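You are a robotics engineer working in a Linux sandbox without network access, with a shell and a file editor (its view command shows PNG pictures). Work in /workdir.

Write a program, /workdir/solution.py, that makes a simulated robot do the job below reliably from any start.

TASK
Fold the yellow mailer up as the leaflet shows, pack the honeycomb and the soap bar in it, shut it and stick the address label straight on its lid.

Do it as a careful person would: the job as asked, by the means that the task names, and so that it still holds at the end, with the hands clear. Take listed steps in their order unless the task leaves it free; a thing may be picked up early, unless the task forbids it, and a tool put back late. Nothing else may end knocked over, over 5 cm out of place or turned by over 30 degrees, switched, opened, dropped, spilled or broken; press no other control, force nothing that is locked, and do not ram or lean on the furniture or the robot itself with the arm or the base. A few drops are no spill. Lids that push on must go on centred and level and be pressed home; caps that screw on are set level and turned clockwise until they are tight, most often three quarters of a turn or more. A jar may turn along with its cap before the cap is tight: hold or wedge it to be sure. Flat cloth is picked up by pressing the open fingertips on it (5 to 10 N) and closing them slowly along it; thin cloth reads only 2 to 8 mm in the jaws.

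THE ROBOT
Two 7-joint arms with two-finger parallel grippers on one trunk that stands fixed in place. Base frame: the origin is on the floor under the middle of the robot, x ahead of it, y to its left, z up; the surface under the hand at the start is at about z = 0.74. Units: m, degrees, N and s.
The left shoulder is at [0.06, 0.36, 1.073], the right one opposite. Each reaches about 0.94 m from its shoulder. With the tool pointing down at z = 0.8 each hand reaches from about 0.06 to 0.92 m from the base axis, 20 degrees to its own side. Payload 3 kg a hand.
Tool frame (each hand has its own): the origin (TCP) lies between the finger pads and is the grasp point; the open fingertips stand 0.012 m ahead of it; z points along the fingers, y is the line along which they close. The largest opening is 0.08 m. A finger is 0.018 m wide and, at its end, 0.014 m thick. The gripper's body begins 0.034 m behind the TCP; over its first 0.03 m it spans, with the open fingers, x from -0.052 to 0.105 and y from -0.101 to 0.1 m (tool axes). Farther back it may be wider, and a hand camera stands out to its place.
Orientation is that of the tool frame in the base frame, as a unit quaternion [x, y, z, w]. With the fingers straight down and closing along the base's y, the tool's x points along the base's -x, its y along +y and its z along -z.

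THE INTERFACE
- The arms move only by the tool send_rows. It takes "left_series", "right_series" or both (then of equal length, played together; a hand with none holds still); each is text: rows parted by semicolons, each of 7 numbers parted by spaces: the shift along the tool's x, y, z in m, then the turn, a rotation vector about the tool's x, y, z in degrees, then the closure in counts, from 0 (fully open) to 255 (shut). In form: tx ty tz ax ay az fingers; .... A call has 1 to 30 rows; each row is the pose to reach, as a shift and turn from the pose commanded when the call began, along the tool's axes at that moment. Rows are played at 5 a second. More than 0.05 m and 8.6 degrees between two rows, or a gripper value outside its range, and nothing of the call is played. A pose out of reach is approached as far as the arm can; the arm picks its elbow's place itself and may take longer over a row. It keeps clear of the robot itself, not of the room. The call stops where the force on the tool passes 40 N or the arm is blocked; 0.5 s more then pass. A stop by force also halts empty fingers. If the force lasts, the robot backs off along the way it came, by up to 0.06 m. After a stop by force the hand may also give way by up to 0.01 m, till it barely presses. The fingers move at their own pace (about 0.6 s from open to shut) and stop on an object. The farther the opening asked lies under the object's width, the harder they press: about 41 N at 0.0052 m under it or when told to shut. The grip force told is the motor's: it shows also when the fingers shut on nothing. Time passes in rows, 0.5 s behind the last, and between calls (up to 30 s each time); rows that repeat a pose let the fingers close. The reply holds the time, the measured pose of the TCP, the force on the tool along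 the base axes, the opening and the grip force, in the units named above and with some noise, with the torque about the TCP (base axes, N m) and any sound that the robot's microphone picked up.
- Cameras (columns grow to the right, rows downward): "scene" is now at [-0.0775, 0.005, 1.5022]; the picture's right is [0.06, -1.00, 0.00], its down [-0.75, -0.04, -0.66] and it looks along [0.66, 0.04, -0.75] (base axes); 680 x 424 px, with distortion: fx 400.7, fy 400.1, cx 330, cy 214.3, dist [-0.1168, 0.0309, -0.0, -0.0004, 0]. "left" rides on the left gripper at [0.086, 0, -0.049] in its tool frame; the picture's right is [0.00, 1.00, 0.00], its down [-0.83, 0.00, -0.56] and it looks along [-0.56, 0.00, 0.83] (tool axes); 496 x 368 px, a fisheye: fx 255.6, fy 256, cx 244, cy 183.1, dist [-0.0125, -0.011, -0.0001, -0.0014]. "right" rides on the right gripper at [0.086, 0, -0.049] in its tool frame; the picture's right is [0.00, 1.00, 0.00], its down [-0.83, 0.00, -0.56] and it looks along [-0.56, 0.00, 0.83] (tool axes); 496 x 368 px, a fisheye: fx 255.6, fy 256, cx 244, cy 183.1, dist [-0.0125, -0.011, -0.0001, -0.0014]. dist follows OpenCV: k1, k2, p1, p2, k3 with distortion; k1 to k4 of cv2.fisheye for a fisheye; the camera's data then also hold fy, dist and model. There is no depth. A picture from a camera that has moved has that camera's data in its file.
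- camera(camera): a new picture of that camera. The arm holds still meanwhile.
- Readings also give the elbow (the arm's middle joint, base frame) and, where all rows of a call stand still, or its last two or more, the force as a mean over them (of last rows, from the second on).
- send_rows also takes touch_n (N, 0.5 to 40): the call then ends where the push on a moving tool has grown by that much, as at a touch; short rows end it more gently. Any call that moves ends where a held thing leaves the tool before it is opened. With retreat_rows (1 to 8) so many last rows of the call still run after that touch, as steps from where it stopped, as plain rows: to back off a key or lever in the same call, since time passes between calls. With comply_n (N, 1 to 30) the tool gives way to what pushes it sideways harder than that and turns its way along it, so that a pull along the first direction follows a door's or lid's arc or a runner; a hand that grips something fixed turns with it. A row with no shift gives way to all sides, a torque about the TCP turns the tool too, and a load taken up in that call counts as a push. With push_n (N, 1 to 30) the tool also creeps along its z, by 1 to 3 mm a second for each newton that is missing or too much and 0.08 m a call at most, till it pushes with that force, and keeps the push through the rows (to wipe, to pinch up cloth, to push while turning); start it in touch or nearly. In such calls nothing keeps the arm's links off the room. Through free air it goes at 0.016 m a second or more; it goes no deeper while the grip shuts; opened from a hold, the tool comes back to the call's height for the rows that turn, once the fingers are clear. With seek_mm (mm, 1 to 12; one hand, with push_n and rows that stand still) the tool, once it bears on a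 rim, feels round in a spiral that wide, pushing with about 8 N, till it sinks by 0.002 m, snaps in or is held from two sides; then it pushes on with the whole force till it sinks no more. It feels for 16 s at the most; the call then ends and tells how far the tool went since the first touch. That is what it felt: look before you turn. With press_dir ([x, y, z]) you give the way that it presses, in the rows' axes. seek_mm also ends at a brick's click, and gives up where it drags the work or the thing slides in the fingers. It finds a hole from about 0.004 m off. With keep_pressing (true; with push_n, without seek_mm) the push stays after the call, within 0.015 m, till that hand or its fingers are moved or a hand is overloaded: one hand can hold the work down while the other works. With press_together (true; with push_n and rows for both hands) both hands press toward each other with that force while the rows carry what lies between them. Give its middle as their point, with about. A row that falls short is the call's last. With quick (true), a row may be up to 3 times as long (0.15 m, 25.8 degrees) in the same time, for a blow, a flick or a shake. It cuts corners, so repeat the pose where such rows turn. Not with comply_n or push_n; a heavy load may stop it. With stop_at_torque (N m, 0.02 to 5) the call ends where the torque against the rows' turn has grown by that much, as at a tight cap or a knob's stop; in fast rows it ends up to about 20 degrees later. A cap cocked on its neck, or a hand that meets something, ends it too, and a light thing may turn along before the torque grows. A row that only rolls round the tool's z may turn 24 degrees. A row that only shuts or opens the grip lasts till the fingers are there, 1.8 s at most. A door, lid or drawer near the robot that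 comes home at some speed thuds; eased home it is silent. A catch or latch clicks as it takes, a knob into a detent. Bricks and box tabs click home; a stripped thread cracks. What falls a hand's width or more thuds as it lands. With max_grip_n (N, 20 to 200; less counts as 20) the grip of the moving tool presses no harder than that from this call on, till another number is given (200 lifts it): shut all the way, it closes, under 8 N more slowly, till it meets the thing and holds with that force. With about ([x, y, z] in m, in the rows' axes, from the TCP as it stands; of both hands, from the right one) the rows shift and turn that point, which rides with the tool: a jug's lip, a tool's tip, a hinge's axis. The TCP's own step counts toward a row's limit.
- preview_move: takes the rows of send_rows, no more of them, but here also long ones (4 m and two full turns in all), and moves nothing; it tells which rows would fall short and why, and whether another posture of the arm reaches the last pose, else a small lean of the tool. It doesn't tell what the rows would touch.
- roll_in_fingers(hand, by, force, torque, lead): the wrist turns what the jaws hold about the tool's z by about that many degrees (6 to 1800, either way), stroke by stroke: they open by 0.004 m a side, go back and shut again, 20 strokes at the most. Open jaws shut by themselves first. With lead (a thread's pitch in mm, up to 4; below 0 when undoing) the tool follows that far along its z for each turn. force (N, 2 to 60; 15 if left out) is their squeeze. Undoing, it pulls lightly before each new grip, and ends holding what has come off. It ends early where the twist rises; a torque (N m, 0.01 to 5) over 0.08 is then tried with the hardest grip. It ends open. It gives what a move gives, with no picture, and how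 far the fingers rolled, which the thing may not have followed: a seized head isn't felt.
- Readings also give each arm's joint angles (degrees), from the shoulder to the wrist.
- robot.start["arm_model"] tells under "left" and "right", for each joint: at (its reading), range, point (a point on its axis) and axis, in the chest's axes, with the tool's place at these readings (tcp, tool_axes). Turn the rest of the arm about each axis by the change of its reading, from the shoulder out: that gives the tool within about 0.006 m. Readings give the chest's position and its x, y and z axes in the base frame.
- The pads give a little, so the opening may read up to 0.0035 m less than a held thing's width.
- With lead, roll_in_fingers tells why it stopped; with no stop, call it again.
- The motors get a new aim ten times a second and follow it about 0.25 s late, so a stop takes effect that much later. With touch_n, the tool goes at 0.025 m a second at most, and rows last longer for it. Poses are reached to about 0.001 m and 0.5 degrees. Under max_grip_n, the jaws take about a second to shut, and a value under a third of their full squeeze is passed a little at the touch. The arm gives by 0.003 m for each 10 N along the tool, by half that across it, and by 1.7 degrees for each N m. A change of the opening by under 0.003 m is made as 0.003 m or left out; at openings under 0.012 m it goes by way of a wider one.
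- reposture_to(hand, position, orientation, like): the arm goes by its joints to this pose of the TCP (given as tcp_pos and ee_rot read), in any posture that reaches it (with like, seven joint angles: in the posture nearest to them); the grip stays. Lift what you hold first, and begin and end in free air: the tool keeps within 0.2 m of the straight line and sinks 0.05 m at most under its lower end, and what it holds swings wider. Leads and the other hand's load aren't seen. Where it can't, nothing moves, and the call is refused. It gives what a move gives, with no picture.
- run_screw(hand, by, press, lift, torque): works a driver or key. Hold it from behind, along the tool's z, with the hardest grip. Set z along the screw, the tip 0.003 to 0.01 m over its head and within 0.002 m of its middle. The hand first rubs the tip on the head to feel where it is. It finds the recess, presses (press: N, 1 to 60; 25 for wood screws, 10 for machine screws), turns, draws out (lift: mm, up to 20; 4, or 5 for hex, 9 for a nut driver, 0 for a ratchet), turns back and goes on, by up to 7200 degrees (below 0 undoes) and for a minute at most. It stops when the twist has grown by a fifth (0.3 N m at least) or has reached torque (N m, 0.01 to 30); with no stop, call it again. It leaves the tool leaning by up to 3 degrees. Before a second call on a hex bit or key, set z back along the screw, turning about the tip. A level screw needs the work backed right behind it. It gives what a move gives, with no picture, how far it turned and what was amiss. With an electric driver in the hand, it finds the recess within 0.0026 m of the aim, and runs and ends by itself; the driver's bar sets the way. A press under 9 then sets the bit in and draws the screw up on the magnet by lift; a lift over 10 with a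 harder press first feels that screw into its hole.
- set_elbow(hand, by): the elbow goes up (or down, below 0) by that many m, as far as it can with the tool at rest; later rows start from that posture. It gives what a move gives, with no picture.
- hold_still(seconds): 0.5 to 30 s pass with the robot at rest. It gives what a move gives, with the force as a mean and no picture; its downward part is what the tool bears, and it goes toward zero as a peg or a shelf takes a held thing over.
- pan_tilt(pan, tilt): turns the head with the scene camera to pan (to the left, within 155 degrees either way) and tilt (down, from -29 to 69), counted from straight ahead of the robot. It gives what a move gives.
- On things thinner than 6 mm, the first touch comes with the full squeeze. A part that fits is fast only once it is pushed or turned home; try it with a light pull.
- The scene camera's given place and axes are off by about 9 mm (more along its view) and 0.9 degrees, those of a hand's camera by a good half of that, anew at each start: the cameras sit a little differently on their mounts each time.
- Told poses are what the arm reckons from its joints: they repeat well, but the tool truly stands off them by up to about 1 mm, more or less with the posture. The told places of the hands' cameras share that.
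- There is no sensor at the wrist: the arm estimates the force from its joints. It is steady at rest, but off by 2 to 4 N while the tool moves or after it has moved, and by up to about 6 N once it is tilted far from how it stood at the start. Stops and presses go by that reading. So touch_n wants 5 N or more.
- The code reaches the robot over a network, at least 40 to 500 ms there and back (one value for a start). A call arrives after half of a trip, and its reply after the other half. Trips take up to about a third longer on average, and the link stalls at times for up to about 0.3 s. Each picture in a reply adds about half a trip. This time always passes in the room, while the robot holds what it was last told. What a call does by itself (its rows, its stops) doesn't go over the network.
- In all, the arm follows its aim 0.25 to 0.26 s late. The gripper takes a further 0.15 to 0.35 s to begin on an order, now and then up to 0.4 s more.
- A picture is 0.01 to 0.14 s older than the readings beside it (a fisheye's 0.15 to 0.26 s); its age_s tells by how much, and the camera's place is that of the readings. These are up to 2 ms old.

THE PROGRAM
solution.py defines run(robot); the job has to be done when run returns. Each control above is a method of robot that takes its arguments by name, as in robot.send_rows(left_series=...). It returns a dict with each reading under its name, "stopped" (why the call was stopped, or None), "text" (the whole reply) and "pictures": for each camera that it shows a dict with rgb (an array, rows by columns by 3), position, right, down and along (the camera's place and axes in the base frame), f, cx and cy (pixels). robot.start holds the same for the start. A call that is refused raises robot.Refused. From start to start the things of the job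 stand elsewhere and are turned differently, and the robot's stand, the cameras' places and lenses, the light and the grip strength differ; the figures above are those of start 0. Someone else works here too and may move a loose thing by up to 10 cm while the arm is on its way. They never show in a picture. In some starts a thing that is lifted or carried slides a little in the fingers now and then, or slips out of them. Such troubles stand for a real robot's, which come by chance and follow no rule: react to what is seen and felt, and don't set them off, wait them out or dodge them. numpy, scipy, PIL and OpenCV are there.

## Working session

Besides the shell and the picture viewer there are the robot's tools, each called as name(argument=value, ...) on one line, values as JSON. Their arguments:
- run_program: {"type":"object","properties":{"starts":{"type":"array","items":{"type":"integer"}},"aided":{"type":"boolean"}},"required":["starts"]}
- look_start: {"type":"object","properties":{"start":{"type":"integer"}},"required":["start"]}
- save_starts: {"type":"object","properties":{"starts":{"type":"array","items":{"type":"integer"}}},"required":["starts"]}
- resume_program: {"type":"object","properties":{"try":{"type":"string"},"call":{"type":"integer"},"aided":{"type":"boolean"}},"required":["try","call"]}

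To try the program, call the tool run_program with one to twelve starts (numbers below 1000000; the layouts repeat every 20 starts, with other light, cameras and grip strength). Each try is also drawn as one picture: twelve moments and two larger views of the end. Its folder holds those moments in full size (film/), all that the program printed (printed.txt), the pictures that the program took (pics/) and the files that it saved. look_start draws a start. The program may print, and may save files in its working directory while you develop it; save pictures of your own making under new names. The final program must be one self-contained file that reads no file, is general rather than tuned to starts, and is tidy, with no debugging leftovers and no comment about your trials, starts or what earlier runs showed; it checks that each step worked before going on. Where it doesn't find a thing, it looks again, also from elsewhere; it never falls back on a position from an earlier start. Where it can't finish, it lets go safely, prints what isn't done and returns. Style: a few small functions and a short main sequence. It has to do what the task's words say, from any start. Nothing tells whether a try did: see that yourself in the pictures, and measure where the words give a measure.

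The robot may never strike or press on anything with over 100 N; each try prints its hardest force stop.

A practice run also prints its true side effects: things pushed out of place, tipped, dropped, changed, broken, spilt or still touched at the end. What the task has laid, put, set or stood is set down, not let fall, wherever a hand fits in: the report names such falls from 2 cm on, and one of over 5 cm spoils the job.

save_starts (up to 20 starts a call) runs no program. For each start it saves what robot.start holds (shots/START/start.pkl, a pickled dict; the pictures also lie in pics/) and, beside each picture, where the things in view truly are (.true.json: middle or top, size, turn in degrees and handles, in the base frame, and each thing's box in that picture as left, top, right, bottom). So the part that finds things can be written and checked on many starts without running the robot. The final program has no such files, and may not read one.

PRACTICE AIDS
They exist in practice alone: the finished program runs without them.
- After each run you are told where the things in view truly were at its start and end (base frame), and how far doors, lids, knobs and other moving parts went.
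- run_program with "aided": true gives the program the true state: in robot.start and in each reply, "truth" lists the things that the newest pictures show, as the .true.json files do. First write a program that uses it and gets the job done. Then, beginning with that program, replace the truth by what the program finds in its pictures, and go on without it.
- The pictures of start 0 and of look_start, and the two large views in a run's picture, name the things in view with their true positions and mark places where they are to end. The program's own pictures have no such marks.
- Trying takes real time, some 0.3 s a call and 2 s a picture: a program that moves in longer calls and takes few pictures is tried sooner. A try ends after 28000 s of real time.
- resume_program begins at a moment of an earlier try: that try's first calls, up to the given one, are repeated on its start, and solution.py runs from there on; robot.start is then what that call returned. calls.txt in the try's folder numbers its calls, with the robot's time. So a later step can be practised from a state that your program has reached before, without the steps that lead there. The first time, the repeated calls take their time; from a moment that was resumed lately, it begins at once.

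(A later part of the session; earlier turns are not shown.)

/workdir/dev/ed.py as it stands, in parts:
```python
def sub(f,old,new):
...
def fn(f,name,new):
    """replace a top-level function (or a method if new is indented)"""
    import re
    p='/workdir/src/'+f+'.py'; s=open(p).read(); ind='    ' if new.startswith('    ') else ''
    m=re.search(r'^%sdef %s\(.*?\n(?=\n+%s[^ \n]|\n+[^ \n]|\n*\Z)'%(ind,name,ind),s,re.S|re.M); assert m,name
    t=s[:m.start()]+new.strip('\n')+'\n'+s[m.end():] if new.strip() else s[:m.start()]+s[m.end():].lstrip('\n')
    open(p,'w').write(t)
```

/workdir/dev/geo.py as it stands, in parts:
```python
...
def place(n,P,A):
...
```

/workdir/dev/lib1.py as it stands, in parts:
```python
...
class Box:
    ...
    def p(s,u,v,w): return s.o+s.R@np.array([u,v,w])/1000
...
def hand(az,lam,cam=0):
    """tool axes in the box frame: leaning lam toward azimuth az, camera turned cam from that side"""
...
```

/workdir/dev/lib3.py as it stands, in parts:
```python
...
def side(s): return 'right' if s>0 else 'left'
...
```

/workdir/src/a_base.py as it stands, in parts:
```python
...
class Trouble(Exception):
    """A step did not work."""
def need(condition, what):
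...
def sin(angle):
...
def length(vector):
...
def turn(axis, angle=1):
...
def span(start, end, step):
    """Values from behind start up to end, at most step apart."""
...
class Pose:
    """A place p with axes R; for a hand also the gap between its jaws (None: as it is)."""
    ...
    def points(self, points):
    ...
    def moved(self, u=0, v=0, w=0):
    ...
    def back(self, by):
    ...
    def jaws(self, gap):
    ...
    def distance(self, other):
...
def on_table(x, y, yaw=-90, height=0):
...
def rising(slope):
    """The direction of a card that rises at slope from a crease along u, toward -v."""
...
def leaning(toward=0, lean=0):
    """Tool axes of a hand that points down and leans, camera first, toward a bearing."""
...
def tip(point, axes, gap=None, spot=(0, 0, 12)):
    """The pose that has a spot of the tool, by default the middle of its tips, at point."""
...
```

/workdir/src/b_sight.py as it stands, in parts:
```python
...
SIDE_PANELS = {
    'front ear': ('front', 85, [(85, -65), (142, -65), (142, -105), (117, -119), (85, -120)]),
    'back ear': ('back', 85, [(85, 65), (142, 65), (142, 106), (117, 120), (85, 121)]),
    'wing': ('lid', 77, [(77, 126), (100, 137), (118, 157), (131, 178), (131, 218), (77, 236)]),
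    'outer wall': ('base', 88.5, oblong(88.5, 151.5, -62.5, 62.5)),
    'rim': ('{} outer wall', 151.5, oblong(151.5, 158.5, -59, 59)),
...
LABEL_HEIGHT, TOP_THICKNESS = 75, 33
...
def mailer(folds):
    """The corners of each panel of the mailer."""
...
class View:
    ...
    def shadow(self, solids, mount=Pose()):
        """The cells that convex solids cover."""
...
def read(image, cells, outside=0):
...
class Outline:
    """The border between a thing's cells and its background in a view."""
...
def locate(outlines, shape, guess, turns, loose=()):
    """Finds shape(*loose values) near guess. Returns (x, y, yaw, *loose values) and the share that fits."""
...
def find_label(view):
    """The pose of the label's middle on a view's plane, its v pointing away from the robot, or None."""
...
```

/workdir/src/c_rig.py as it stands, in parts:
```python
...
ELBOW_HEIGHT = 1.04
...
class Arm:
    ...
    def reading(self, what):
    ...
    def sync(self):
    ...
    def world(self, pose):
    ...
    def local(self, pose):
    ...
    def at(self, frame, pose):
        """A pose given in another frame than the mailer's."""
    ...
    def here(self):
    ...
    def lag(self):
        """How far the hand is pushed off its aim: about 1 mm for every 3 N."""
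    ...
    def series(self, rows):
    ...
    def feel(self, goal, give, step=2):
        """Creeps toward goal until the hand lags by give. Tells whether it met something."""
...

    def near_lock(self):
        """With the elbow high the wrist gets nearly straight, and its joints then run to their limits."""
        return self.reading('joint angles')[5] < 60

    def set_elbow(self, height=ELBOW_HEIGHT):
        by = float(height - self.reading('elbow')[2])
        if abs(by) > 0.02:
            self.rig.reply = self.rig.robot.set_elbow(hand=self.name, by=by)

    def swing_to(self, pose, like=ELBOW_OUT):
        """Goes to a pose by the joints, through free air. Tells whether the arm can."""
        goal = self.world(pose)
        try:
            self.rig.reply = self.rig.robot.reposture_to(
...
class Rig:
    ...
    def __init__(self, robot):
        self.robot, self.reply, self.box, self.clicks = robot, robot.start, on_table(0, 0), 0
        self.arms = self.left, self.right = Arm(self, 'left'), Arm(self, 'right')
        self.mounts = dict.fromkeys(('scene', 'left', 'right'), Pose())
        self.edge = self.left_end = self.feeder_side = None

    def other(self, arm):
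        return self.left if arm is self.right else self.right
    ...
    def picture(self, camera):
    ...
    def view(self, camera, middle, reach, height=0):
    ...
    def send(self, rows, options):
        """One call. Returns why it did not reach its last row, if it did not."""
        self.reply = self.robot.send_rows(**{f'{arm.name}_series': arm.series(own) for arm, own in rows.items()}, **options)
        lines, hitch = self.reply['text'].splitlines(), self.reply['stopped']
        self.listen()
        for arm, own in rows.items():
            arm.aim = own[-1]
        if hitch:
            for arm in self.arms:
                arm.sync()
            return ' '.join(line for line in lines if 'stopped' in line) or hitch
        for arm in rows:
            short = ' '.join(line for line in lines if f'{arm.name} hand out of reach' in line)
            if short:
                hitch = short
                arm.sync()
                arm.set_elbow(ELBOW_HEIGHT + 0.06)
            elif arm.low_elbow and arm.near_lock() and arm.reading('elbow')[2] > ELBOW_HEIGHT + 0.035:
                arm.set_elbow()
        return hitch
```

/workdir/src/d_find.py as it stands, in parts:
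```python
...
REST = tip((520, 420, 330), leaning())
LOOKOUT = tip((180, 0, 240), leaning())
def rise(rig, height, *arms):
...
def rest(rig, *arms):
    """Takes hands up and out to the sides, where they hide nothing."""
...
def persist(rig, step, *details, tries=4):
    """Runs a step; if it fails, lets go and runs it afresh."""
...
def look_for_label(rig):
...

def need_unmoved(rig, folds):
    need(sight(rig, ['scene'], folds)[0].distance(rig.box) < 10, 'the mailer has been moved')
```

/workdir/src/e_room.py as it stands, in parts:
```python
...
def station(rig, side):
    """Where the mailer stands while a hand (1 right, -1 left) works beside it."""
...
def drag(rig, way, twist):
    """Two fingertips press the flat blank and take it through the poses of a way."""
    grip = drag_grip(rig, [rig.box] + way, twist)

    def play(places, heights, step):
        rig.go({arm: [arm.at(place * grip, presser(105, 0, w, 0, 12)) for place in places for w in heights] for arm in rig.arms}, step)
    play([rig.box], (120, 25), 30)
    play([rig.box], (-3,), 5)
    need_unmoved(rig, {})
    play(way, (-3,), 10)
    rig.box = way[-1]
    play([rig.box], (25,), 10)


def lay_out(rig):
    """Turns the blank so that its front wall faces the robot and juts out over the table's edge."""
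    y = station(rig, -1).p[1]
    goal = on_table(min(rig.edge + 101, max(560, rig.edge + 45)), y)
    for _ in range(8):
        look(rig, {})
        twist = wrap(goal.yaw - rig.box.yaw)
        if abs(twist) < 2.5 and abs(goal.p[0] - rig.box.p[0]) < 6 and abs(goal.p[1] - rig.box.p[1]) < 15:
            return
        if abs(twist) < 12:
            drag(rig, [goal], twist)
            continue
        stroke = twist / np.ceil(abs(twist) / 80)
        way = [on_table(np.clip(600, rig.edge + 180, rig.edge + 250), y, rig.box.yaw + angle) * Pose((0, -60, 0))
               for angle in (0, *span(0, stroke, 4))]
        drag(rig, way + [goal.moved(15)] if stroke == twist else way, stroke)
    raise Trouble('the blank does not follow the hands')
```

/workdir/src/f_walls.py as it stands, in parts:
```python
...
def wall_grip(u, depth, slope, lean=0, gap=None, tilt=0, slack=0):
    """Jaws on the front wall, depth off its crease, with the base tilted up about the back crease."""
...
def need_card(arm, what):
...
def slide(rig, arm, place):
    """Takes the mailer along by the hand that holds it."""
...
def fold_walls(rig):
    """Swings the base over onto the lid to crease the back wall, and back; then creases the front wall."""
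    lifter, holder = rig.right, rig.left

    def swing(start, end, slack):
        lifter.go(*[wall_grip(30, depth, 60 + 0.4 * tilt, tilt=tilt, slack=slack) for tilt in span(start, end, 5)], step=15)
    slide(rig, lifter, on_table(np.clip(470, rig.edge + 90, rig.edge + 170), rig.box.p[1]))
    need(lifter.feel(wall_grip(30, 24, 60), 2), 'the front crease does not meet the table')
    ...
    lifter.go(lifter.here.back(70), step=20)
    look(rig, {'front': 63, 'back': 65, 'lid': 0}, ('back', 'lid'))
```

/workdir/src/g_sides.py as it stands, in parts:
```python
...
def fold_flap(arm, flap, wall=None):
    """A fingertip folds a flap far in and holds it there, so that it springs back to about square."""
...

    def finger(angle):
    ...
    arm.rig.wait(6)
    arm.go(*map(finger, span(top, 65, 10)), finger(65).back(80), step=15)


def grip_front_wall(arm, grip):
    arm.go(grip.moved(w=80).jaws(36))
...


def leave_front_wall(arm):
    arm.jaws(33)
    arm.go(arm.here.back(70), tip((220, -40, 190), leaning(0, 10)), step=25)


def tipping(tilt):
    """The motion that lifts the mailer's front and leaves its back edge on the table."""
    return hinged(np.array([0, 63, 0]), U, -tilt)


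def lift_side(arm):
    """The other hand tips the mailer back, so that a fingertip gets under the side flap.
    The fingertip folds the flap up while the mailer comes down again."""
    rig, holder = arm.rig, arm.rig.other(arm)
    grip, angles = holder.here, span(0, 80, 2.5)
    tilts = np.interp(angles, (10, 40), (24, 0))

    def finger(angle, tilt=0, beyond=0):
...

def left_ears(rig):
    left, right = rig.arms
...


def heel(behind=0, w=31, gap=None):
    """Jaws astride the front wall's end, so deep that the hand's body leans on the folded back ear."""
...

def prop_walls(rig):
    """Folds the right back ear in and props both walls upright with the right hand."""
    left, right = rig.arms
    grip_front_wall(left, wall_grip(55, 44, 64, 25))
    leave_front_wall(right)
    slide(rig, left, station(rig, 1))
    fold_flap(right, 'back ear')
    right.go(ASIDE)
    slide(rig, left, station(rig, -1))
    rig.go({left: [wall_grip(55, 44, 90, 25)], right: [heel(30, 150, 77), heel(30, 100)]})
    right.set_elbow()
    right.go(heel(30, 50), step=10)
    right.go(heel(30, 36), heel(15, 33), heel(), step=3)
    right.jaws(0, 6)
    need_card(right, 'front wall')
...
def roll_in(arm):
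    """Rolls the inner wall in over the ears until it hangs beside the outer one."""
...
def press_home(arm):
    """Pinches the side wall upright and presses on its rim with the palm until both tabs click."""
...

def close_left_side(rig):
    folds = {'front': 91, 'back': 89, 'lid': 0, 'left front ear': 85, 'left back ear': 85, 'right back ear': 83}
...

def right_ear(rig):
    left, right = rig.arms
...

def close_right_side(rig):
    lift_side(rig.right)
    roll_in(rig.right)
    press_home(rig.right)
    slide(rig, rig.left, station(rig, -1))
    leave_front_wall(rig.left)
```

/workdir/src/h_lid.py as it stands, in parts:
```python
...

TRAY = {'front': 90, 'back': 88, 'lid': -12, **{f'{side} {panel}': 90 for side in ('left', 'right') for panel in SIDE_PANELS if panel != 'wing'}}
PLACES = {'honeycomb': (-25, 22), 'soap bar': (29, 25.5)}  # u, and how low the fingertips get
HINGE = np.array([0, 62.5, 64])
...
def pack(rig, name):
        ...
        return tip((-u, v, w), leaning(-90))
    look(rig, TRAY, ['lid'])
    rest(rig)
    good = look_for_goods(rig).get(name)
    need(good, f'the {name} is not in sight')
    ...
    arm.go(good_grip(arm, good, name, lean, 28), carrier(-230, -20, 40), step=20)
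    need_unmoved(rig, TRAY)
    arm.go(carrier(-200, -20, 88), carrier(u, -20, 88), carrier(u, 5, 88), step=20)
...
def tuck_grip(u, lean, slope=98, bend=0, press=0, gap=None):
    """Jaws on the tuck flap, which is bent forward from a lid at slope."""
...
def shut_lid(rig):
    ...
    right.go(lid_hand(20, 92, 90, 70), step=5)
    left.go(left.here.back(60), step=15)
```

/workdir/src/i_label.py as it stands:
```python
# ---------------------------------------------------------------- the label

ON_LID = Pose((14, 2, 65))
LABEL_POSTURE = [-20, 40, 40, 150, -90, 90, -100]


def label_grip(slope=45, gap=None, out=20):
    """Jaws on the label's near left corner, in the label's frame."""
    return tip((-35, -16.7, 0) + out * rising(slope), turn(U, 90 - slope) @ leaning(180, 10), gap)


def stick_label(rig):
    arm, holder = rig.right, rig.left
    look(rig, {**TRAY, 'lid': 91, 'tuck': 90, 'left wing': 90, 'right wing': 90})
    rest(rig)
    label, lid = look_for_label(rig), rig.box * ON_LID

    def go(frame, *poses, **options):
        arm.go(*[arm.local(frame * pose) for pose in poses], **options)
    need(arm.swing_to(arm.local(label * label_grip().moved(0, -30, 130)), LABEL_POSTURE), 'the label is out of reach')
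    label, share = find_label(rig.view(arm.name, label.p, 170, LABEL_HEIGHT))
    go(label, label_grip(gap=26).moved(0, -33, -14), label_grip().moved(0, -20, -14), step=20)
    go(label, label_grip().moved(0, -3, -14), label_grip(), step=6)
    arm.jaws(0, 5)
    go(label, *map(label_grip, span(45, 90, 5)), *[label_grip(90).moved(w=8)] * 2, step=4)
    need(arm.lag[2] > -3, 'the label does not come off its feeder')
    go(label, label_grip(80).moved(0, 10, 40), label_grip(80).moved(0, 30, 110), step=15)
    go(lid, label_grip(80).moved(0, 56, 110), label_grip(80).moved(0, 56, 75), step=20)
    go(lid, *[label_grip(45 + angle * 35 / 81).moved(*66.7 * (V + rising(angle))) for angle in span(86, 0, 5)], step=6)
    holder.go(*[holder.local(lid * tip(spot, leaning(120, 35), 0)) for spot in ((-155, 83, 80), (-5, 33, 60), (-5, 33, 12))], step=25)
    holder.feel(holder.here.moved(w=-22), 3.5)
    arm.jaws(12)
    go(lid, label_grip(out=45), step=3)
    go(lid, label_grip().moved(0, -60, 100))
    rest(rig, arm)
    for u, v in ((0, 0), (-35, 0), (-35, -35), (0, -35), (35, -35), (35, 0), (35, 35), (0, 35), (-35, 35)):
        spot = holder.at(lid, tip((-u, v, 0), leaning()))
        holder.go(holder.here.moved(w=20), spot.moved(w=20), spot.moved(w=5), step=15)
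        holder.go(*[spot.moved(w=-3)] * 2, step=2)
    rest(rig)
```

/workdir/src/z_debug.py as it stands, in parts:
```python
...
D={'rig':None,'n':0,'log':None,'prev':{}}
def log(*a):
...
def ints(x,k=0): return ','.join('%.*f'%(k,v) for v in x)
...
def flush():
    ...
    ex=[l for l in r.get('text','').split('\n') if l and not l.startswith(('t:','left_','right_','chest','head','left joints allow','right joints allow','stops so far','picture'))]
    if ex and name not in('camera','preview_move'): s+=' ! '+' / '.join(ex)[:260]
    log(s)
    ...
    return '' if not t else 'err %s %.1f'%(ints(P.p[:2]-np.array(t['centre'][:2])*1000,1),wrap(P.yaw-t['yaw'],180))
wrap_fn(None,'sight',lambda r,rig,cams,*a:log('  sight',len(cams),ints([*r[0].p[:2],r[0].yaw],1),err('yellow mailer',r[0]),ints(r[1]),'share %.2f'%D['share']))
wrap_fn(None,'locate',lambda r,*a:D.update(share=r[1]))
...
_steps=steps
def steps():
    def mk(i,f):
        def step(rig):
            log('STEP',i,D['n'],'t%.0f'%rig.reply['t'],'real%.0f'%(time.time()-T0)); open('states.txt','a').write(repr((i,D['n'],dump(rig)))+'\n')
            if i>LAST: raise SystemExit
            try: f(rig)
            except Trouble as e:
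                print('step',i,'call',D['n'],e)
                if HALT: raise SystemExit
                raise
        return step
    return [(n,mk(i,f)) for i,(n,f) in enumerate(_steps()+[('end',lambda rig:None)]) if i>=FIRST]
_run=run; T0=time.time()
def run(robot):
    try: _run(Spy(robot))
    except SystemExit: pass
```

```bash
cd /workdir && cp -r src src_085 && cat > /tmp/e.py <<'E'
exec(open('/workdir/dev/ed.py').read())
fn('c_rig','set_elbow','''
    def set_elbow(self, height=ELBOW_HEIGHT):
        """Takes the elbow to a height, but no lower than the shoulder's second joint has room for."""
        by = float(max(height - self.reading('elbow')[2], 0.3 * sin(abs(self.reading('joint angles')[1]) - 91)))
        if abs(by) > 0.02:
            self.rig.reply = self.rig.robot.set_elbow(hand=self.name, by=by)
            if 'out of reach' in self.rig.reply['text']:
                self.sync()
''')
fn('c_rig','near_lock','''
    def near_lock(self):
        """With the elbow high the wrist gets nearly straight, and its joints then run to their limits."""
        return self.reading('joint angles')[5] < 60

    def can_follow(self, poses):
        rows = [self.world(pose).jaws(self.aim.gap) for pose in poses]
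        text = self.rig.robot.preview_move(**{f'{self.name}_series': self.series(rows)})['text']
        return 'short' not in text and 'out of reach' not in text
''')
sub('c_rig',"""            elif arm.low_elbow and arm.near_lock() and arm.reading('elbow')[2] > ELBOW_HEIGHT + 0.035:
                arm.set_elbow()
""","""            elif arm.low_elbow and (arm.near_lock() or abs(arm.reading('joint angles')[1]) > 96):
                arm.set_elbow()
""")
sub('c_rig',"""        self.edge = self.left_end = self.feeder_side = None
""","""        self.edge = self.left_end = self.feeder_side = None
        self.folds = {}
""")
fn('d_find','sight','''
def sight(rig, views, folds):
    """Finds the mailer near where it was, though its back wall and lid may stand a little otherwise."""
    loose = [name for name in ('back', 'lid') if name in folds]
    values, share = locate([Outline(view, view.card, view.table) for view in views],
                           lambda *angles: mailer({**folds, **dict(zip(loose, angles))}),
                           (*rig.box.p[:2], rig.box.yaw), range(-40, 41, 5), [folds[name] for name in loose])
    need(share > 0.3, 'the mailer is not in sight')
    return on_table(*values[:3]), {**folds, **dict(zip(loose, values[3:]))}


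def mailer_views(rig, *cameras):
    return [rig.view(camera, rig.box.points((0, 60, 0)), 380) for camera in cameras]


def crease_angle(views, place, folds, name):
    """The angle of a crease at which the mailer's shape fits the views best."""
    def overlap(angle):
        solids = [place.points(solid) for solid in mailer({**folds, name: angle})]
        return sum(np.sum(np.float32(view.card) - view.table, where=view.shadow(solids)) for view in views)
    return max(range(100, -21, -4), key=overlap)
''')
fn('d_find','look','''
def look(rig, *creases):
    """Finds the mailer with all three cameras, the hands above its sides. Returns the angles of some creases."""
    rise(rig, 240)
    x, y, _ = rig.box.points((0, 40, 0))
    rig.go({arm: [arm.at(on_table(min(x, 650), y), LOOKOUT)] for arm in rig.arms})
    views = mailer_views(rig, 'scene', 'left', 'right')
    rig.box, folds = sight(rig, views, rig.folds)
    return [crease_angle(views, rig.box, folds, name) for name in creases]
''')
fn('d_find','need_unmoved','''
def need_unmoved(rig):
    need(sight(rig, mailer_views(rig, 'scene'), rig.folds)[0].distance(rig.box) < 10, 'the mailer has been moved')
''')
sub('e_room',"need_unmoved(rig, {})","need_unmoved(rig)")
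sub('e_room',"look(rig, {})","look(rig)")
sub('f_walls',"need_unmoved(rig, {})","need_unmoved(rig)")
sub('f_walls',"""    look(rig, {'front': 63, 'back': 65, 'lid': 0}, ('back', 'lid'))
""","""    rig.folds.update(front=63, back=65, lid=0)
    look(rig, 'front', 'back', 'lid')
""")
sub('g_sides',"""    arm.go(*map(finger, span(top, 65, 10)), finger(65).back(80), step=15)
""","""    arm.go(*map(finger, span(top, 65, 10)), finger(65).back(80), step=15)
    arm.rig.folds[f'{arm.name} {flap}'] = 88
""")
fn('g_sides','grip_front_wall','''
def hold(slope):
    """Jaws on the top of the front wall, toward the hand's own side."""
    return wall_grip(55, 44, slope, 25) if slope < 89 else wall_grip(55, 50, slope, 25)


def grip_front_wall(arm):
    grip = hold(arm.rig.folds['front'])
    arm.go(grip.moved(w=80).jaws(36))
    arm.set_elbow()
    arm.go(grip.back(50), step=12)
    need_unmoved(arm.rig)
    arm.go(grip, step=12)
    arm.jaws(0, 5)
    need_card(arm, 'front wall')
''')
fn('g_sides','leave_front_wall','''
def leave_front_wall(arm):
    arm.jaws(33)
    arm.go(arm.here.back(70), tip((220, -40, 190), leaning(0, 10)), step=25)


def bring(rig, side):
    """Slides the mailer to where a hand (1 right, -1 left) can work beside it."""
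    for _ in range(4):
        look(rig)
        if rig.box.distance(station(rig, side)) < 15:
            return
        grip_front_wall(rig.left)
        slide(rig, rig.left, station(rig, side))
        leave_front_wall(rig.left)
    raise Trouble('the mailer does not follow the hand')
''')
fn('g_sides','left_ears','''
def fold_ears(rig, arm, *ears):
    holder = rig.other(arm)
    bring(rig, arm.side)
    grip_front_wall(holder)
    for ear in ears:
        upright = ear == 'front ear' and rig.folds['front'] > 87
        if ear == 'front ear' and not upright:
            holder.go(hold(87))
        fold_flap(arm, ear, 90 if upright else None)
    holder.go(hold(rig.folds['front']))
    leave_front_wall(holder)
    look(rig, *[f'{arm.name} {ear}' for ear in ears])
''')
fn('g_sides','prop_walls','''
def prop_walls(rig):
    """Props both walls upright with the right hand."""
    left, right = rig.arms
    grip_front_wall(left)
    rig.go({left: [wall_grip(55, 44, 90, 25)], right: [heel(30, 150, 77), heel(30, 100)]})
    right.set_elbow()
    right.go(heel(30, 50), step=10)
    right.go(heel(30, 36), heel(15, 33), heel(), step=3)
    right.jaws(0, 6)
    need_card(right, 'front wall')
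    leave_front_wall(left)
    rig.box, _ = sight(rig, mailer_views(rig, 'scene', 'left'), {**rig.folds, 'front': 91, 'back': 89})
''')
fn('g_sides','close_left_side','''
def close_side(arm):
    lift_side(arm)
    roll_in(arm)
    press_home(arm)
    arm.rig.folds.update({f'{arm.name} {panel}': 90 for panel in ('outer wall', 'rim', 'inner wall')}, front=89.5, back=88)


def close_left_side(rig):
    bring(rig, -1)
    prop_walls(rig)
    close_side(rig.left)
    rig.right.go(*[heel(0, 34, 77)] * 4, heel(0, 110), tip((200, -30, 170), leaning(0, 10)), step=25)
''')
fn('g_sides','right_ear','')
fn('g_sides','close_right_side','''
def close_right_side(rig):
    bring(rig, 1)
    grip_front_wall(rig.left)
    close_side(rig.right)
    leave_front_wall(rig.left)
''')
sub('h_lid',"""TRAY = {'front': 90, 'back': 88, 'lid': -12, **{f'{side} {panel}': 90 for side in ('left', 'right') for panel in SIDE_PANELS if panel != 'wing'}}
""","")
sub('h_lid',"""    look(rig, TRAY, ['lid'])
    rest(rig)
""","""    bring(rig, -1)
    rest(rig)
""")
sub('h_lid',"need_unmoved(rig, TRAY)","need_unmoved(rig)")
sub('h_lid',"""    look(rig, TRAY, ['lid'])
    hold_tuck""","""    bring(rig, -1)
    hold_tuck""")
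sub('h_lid',"""    arm.set_elbow()
    arm.go(tuck_grip(u, lean), step=15)
""","""    arm.set_elbow()
    need_unmoved(arm.rig)
    arm.go(tuck_grip(u, lean), step=15)
""")
sub('h_lid',"""    left.go(left.here.back(60), step=15)
""","""    left.go(left.here.back(60), step=15)
    rig.folds.update(lid=91, tuck=90)
    look(rig, 'lid')
""")
open('/workdir/src/i_label.py','w').write('''

# ---------------------------------------------------------------- the label

ON_LID = Pose((14, 2, 65))
LABEL_POSTURE = [-40, 60, 60, 110, -50, 80, -40]
AWAY = tip((560, 330, 600), leaning())


def label_ways(arm, lean):
    """Poses with the jaws on the label's near left corner, in the label's frame: how to get under it,
    peel it off, carry it, lay it down far edge first, and slide out from under it."""
    def grip(slope=45, out=20):
        axes = turn(U, 90 - slope) @ turn(V, -lean) @ leaning(0 if arm.side > 0 else 180)
        return tip((-35, -16.7, 0) + out * rising(slope), axes)
    return {'over': [grip().moved(0, -30, 130)],
            'under': [grip().moved(0, -33, -14).jaws(26), grip().moved(0, -20, -14)],
            'take': [grip().moved(0, -3, -14), grip()],
            'peel': [*map(grip, span(45, 90, 5)), *[grip(90).moved(w=8)] * 2],
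            'lift': [grip(80).moved(0, 10, 40), grip(80).moved(0, 30, 110)],
            'bring': [grip(80).moved(0, 56, 110), grip(80).moved(0, 56, 75)],
            'lay': [grip(45 + angle * 35 / 81).moved(*66.7 * (V + rising(angle))) for angle in span(86, 0, 5)],
            'leave': [grip(out=45)]}


def reach_for_label(rig, label):
    """Takes a hand over the label that can go all the way. Returns its arm and its ways."""
    choices = [(rig.left, 10), (rig.right, 15), (rig.left, 28)]
    if length(label.p[:2] - rig.left.shoulder) > 880:
        choices.reverse()
    for arm, lean in choices:
        ways, other = label_ways(arm, lean), rig.other(arm)
        if arm is rig.left:
            other.go(other.at(on_table(0, 0), AWAY))
        stages = [label * ways[name][-1] for name in ('under', 'peel', 'lift')] + [rig.box * ON_LID * ways[name][-1] for name in ('bring', 'lay')]
        if arm.swing_to(arm.local(label * ways['over'][0]), LABEL_POSTURE) and arm.can_follow(map(arm.local, stages)):
            return arm, ways
        for each in rig.arms:
            each.swing_to(each.at(on_table(0, 0), REST))
    raise Trouble('the label is out of reach')


def stick_label(rig):
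    look(rig)
    rest(rig)
    label = look_for_label(rig)
    arm, ways = reach_for_label(rig, label)
    holder, lid = rig.other(arm), rig.box * ON_LID

    def go(frame, way, step):
        arm.go(*[arm.local(frame * pose) for pose in ways[way]], step=step)
    seen, share = find_label(rig.view(arm.name, label.p, 170, LABEL_HEIGHT))
    need(share > 0.7 and seen.distance(label) < 25, 'the label is not where it was')
    go(seen, 'under', 20)
    go(seen, 'take', 6)
    arm.jaws(0, 5)
    go(seen, 'peel', 4)
    need(arm.lag[2] > -3, 'the label does not come off its feeder')
    go(seen, 'lift', 15)
    go(lid, 'bring', 20)
    go(lid, 'lay', 6)
    holder.go(holder.at(lid, tip((250, 83, 200), leaning(30, 15), 0)))
    holder.set_elbow()
    holder.go(*[holder.at(lid, tip(spot, leaning(60, 35))) for spot in ((155, 83, 80), (5, 33, 60), (5, 33, 12))], step=25)
    holder.feel(holder.here.moved(w=-22), 3.5)
    arm.jaws(12)
    go(lid, 'leave', 3)
    arm.go(arm.here.moved(0, -40, 80))
    rest(rig, arm)
    for u, v in ((0, 0), (35, 0), (35, -35), (0, -35), (-35, -35), (-35, 0), (-35, 35), (0, 35), (35, 35)):
        spot = holder.at(lid, tip((u, v, 0), leaning()))
        holder.go(holder.here.moved(w=20), spot.moved(w=20), spot.moved(w=5), step=15)
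        holder.go(*[spot.moved(w=-3)] * 2, step=2)
    look(rig, 'lid')
    rest(rig)
    find_label(rig.view('scene', lid.p, 170, ON_LID.p[2]))
''')
fn('m_main','steps','''
def steps():
    return [('find the things', survey),
            ('make room', lambda rig: persist(rig, park_goods)),
            ('lift the front wall', lambda rig: persist(rig, take_front_wall)),
            ('fold the front and back walls', fold_walls),
            ('fold the left ears', lambda rig: persist(rig, fold_ears, rig.left, 'back ear', 'front ear', tries=2)),
            ('fold the right back ear', lambda rig: persist(rig, fold_ears, rig.right, 'back ear', tries=2)),
            ('close the left side', close_left_side),
            ('fold the last ear', lambda rig: persist(rig, fold_ears, rig.right, 'front ear', tries=2)),
            ('close the right side', close_right_side),
            ('pack the honeycomb', lambda rig: persist(rig, pack, 'honeycomb')),
            ('pack the soap bar', lambda rig: persist(rig, pack, 'soap bar')),
            ('fold the wings', fold_wings),
            ('shut the lid', shut_lid),
            ('stick the label on', stick_label)]
''')
sub('z_debug',"ints(r[1]),'share %.2f'%D['share']))","ints([r[1][k] for k in ('back','lid') if k in r[1]]),'share %.2f'%D['share']))\nwrap_fn(None,'crease_angle',lambda r,*a:log('  crease',a[3],r))")
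sub('z_debug',"if ex and name not in('camera','preview_move')","if ex and name!='camera'")
E
python3 /tmp/e.py && python3 dev/build.py && grep -rn "preview" runs/*/printed.txt | head -3; grep -rln "preview" dev/*.py
```

```text
dev/e9.py
dev/s1.pyTraceback (most recent call last):
  File "/tmp/e.py", line 2, in <module>
    fn('c_rig','set_elbow','''
    ~~^^^^^^^^^^^^^^^^^^^^^^^^
        def set_elbow(self, height=ELBOW_HEIGHT):
        ^^^^^^^^^^^^^^^^^^^^^^^^^^^^^^^^^^^^^^^^^
    ...<5 lines>...
                    self.sync()
                    ^^^^^^^^^^^
    ''')
    ^^^^
  File "<string>", line 7, in fn
AssertionError: set_elbow
```

```bash
cd /workdir && sed -i "s/ind='    ' if new.startswith('    ') else ''/ind='    ' if new.lstrip('\\\\n').startswith('    ') else ''/" dev/ed.py && grep -n "ind=" dev/ed.py && python3 /tmp/e.py && python3 dev/build.py && grep -n "preview" dev/e9.py dev/s1.py | cut -c1-250; ls runs | head -30 | tr '\n' ' '; grep -l -i "would\|short" runs/0[0-3]*/printed.txt | head
```

```text
6:    p='/workdir/src/'+f+'.py'; s=open(p).read(); ind='    ' if new.lstrip('\n').startswith('    ') else ''
dev/e9.py:9:            r=robot.preview_move(left_series=b.text('left',[(p,R,0)]))
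dev/s1.py:31:                t=robot.preview_move(**{arm.name+'_series':arm.series([arm.world(p) for p in P])})['text']
002_start0 003_start0 004_start0 005_start0 006_start0 007_start0 008_start18 009_start18 010_start8 011_start0 012_start8 013_start8 014_start0 015_start0 016_start0 017_start0 018_start0 019_start0 020_start0 021_start0 022_start0 023_start0 024_start0 025_start0 026_start0 027_start0 028_start0 029_start0 030_start0 031_start0 runs/002_start0/printed.txt
runs/004_start0/printed.txt
runs/011_start0/printed.txt
runs/015_start0/printed.txt
runs/016_start0/printed.txt
runs/017_start0/printed.txt
runs/018_start0/printed.txt
runs/021_start0/printed.txt
runs/023_start0/printed.txt
runs/024_start0/printed.txt
```

```bash
cd /workdir && cat > dev/x2.py <<'E'
def exp(rig):
    rig.box=station(rig,-1)
    rest(rig)
    label = look_for_label(rig)
    arm, ways = reach_for_label(rig, label)
    log('ARM',arm.name,ints(arm.reading('joint angles')))
    holder, lid = rig.other(arm), rig.box * ON_LID
    def go(frame, way, step):
        arm.go(*[arm.local(frame * pose) for pose in ways[way]], step=step); flush(); log('   ',way,ints(arm.reading('joint angles')),ints(arm.reading('elbow')*1000))
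    seen, share = find_label(rig.view(arm.name, label.p, 170, LABEL_HEIGHT))
    go(seen, 'under', 20)
    go(seen, 'take', 6)
    arm.jaws(0, 5)
    go(seen, 'peel', 4)
    need(arm.lag[2] > -3, 'the label does not come off its feeder')
    go(seen, 'lift', 15)
    go(lid, 'bring', 20)
    for c in ('scene',arm.name): rig.picture(c)
    go(lid.moved(w=25), 'lay', 6)
    holder.go(holder.at(lid, tip((250, 83, 200), leaning(30, 15), 0)))
    holder.set_elbow()
    holder.go(*[holder.at(lid, tip(spot, leaning(60, 35))) for spot in ((155, 83, 80), (5, 33, 60), (5, 33, 30))], step=25)
    rig.picture('scene')
def steps(): return [('s',survey),('exp',exp)]
E
python3 dev/build.py extra=dev/x2.py
```

```text
(no output)
```

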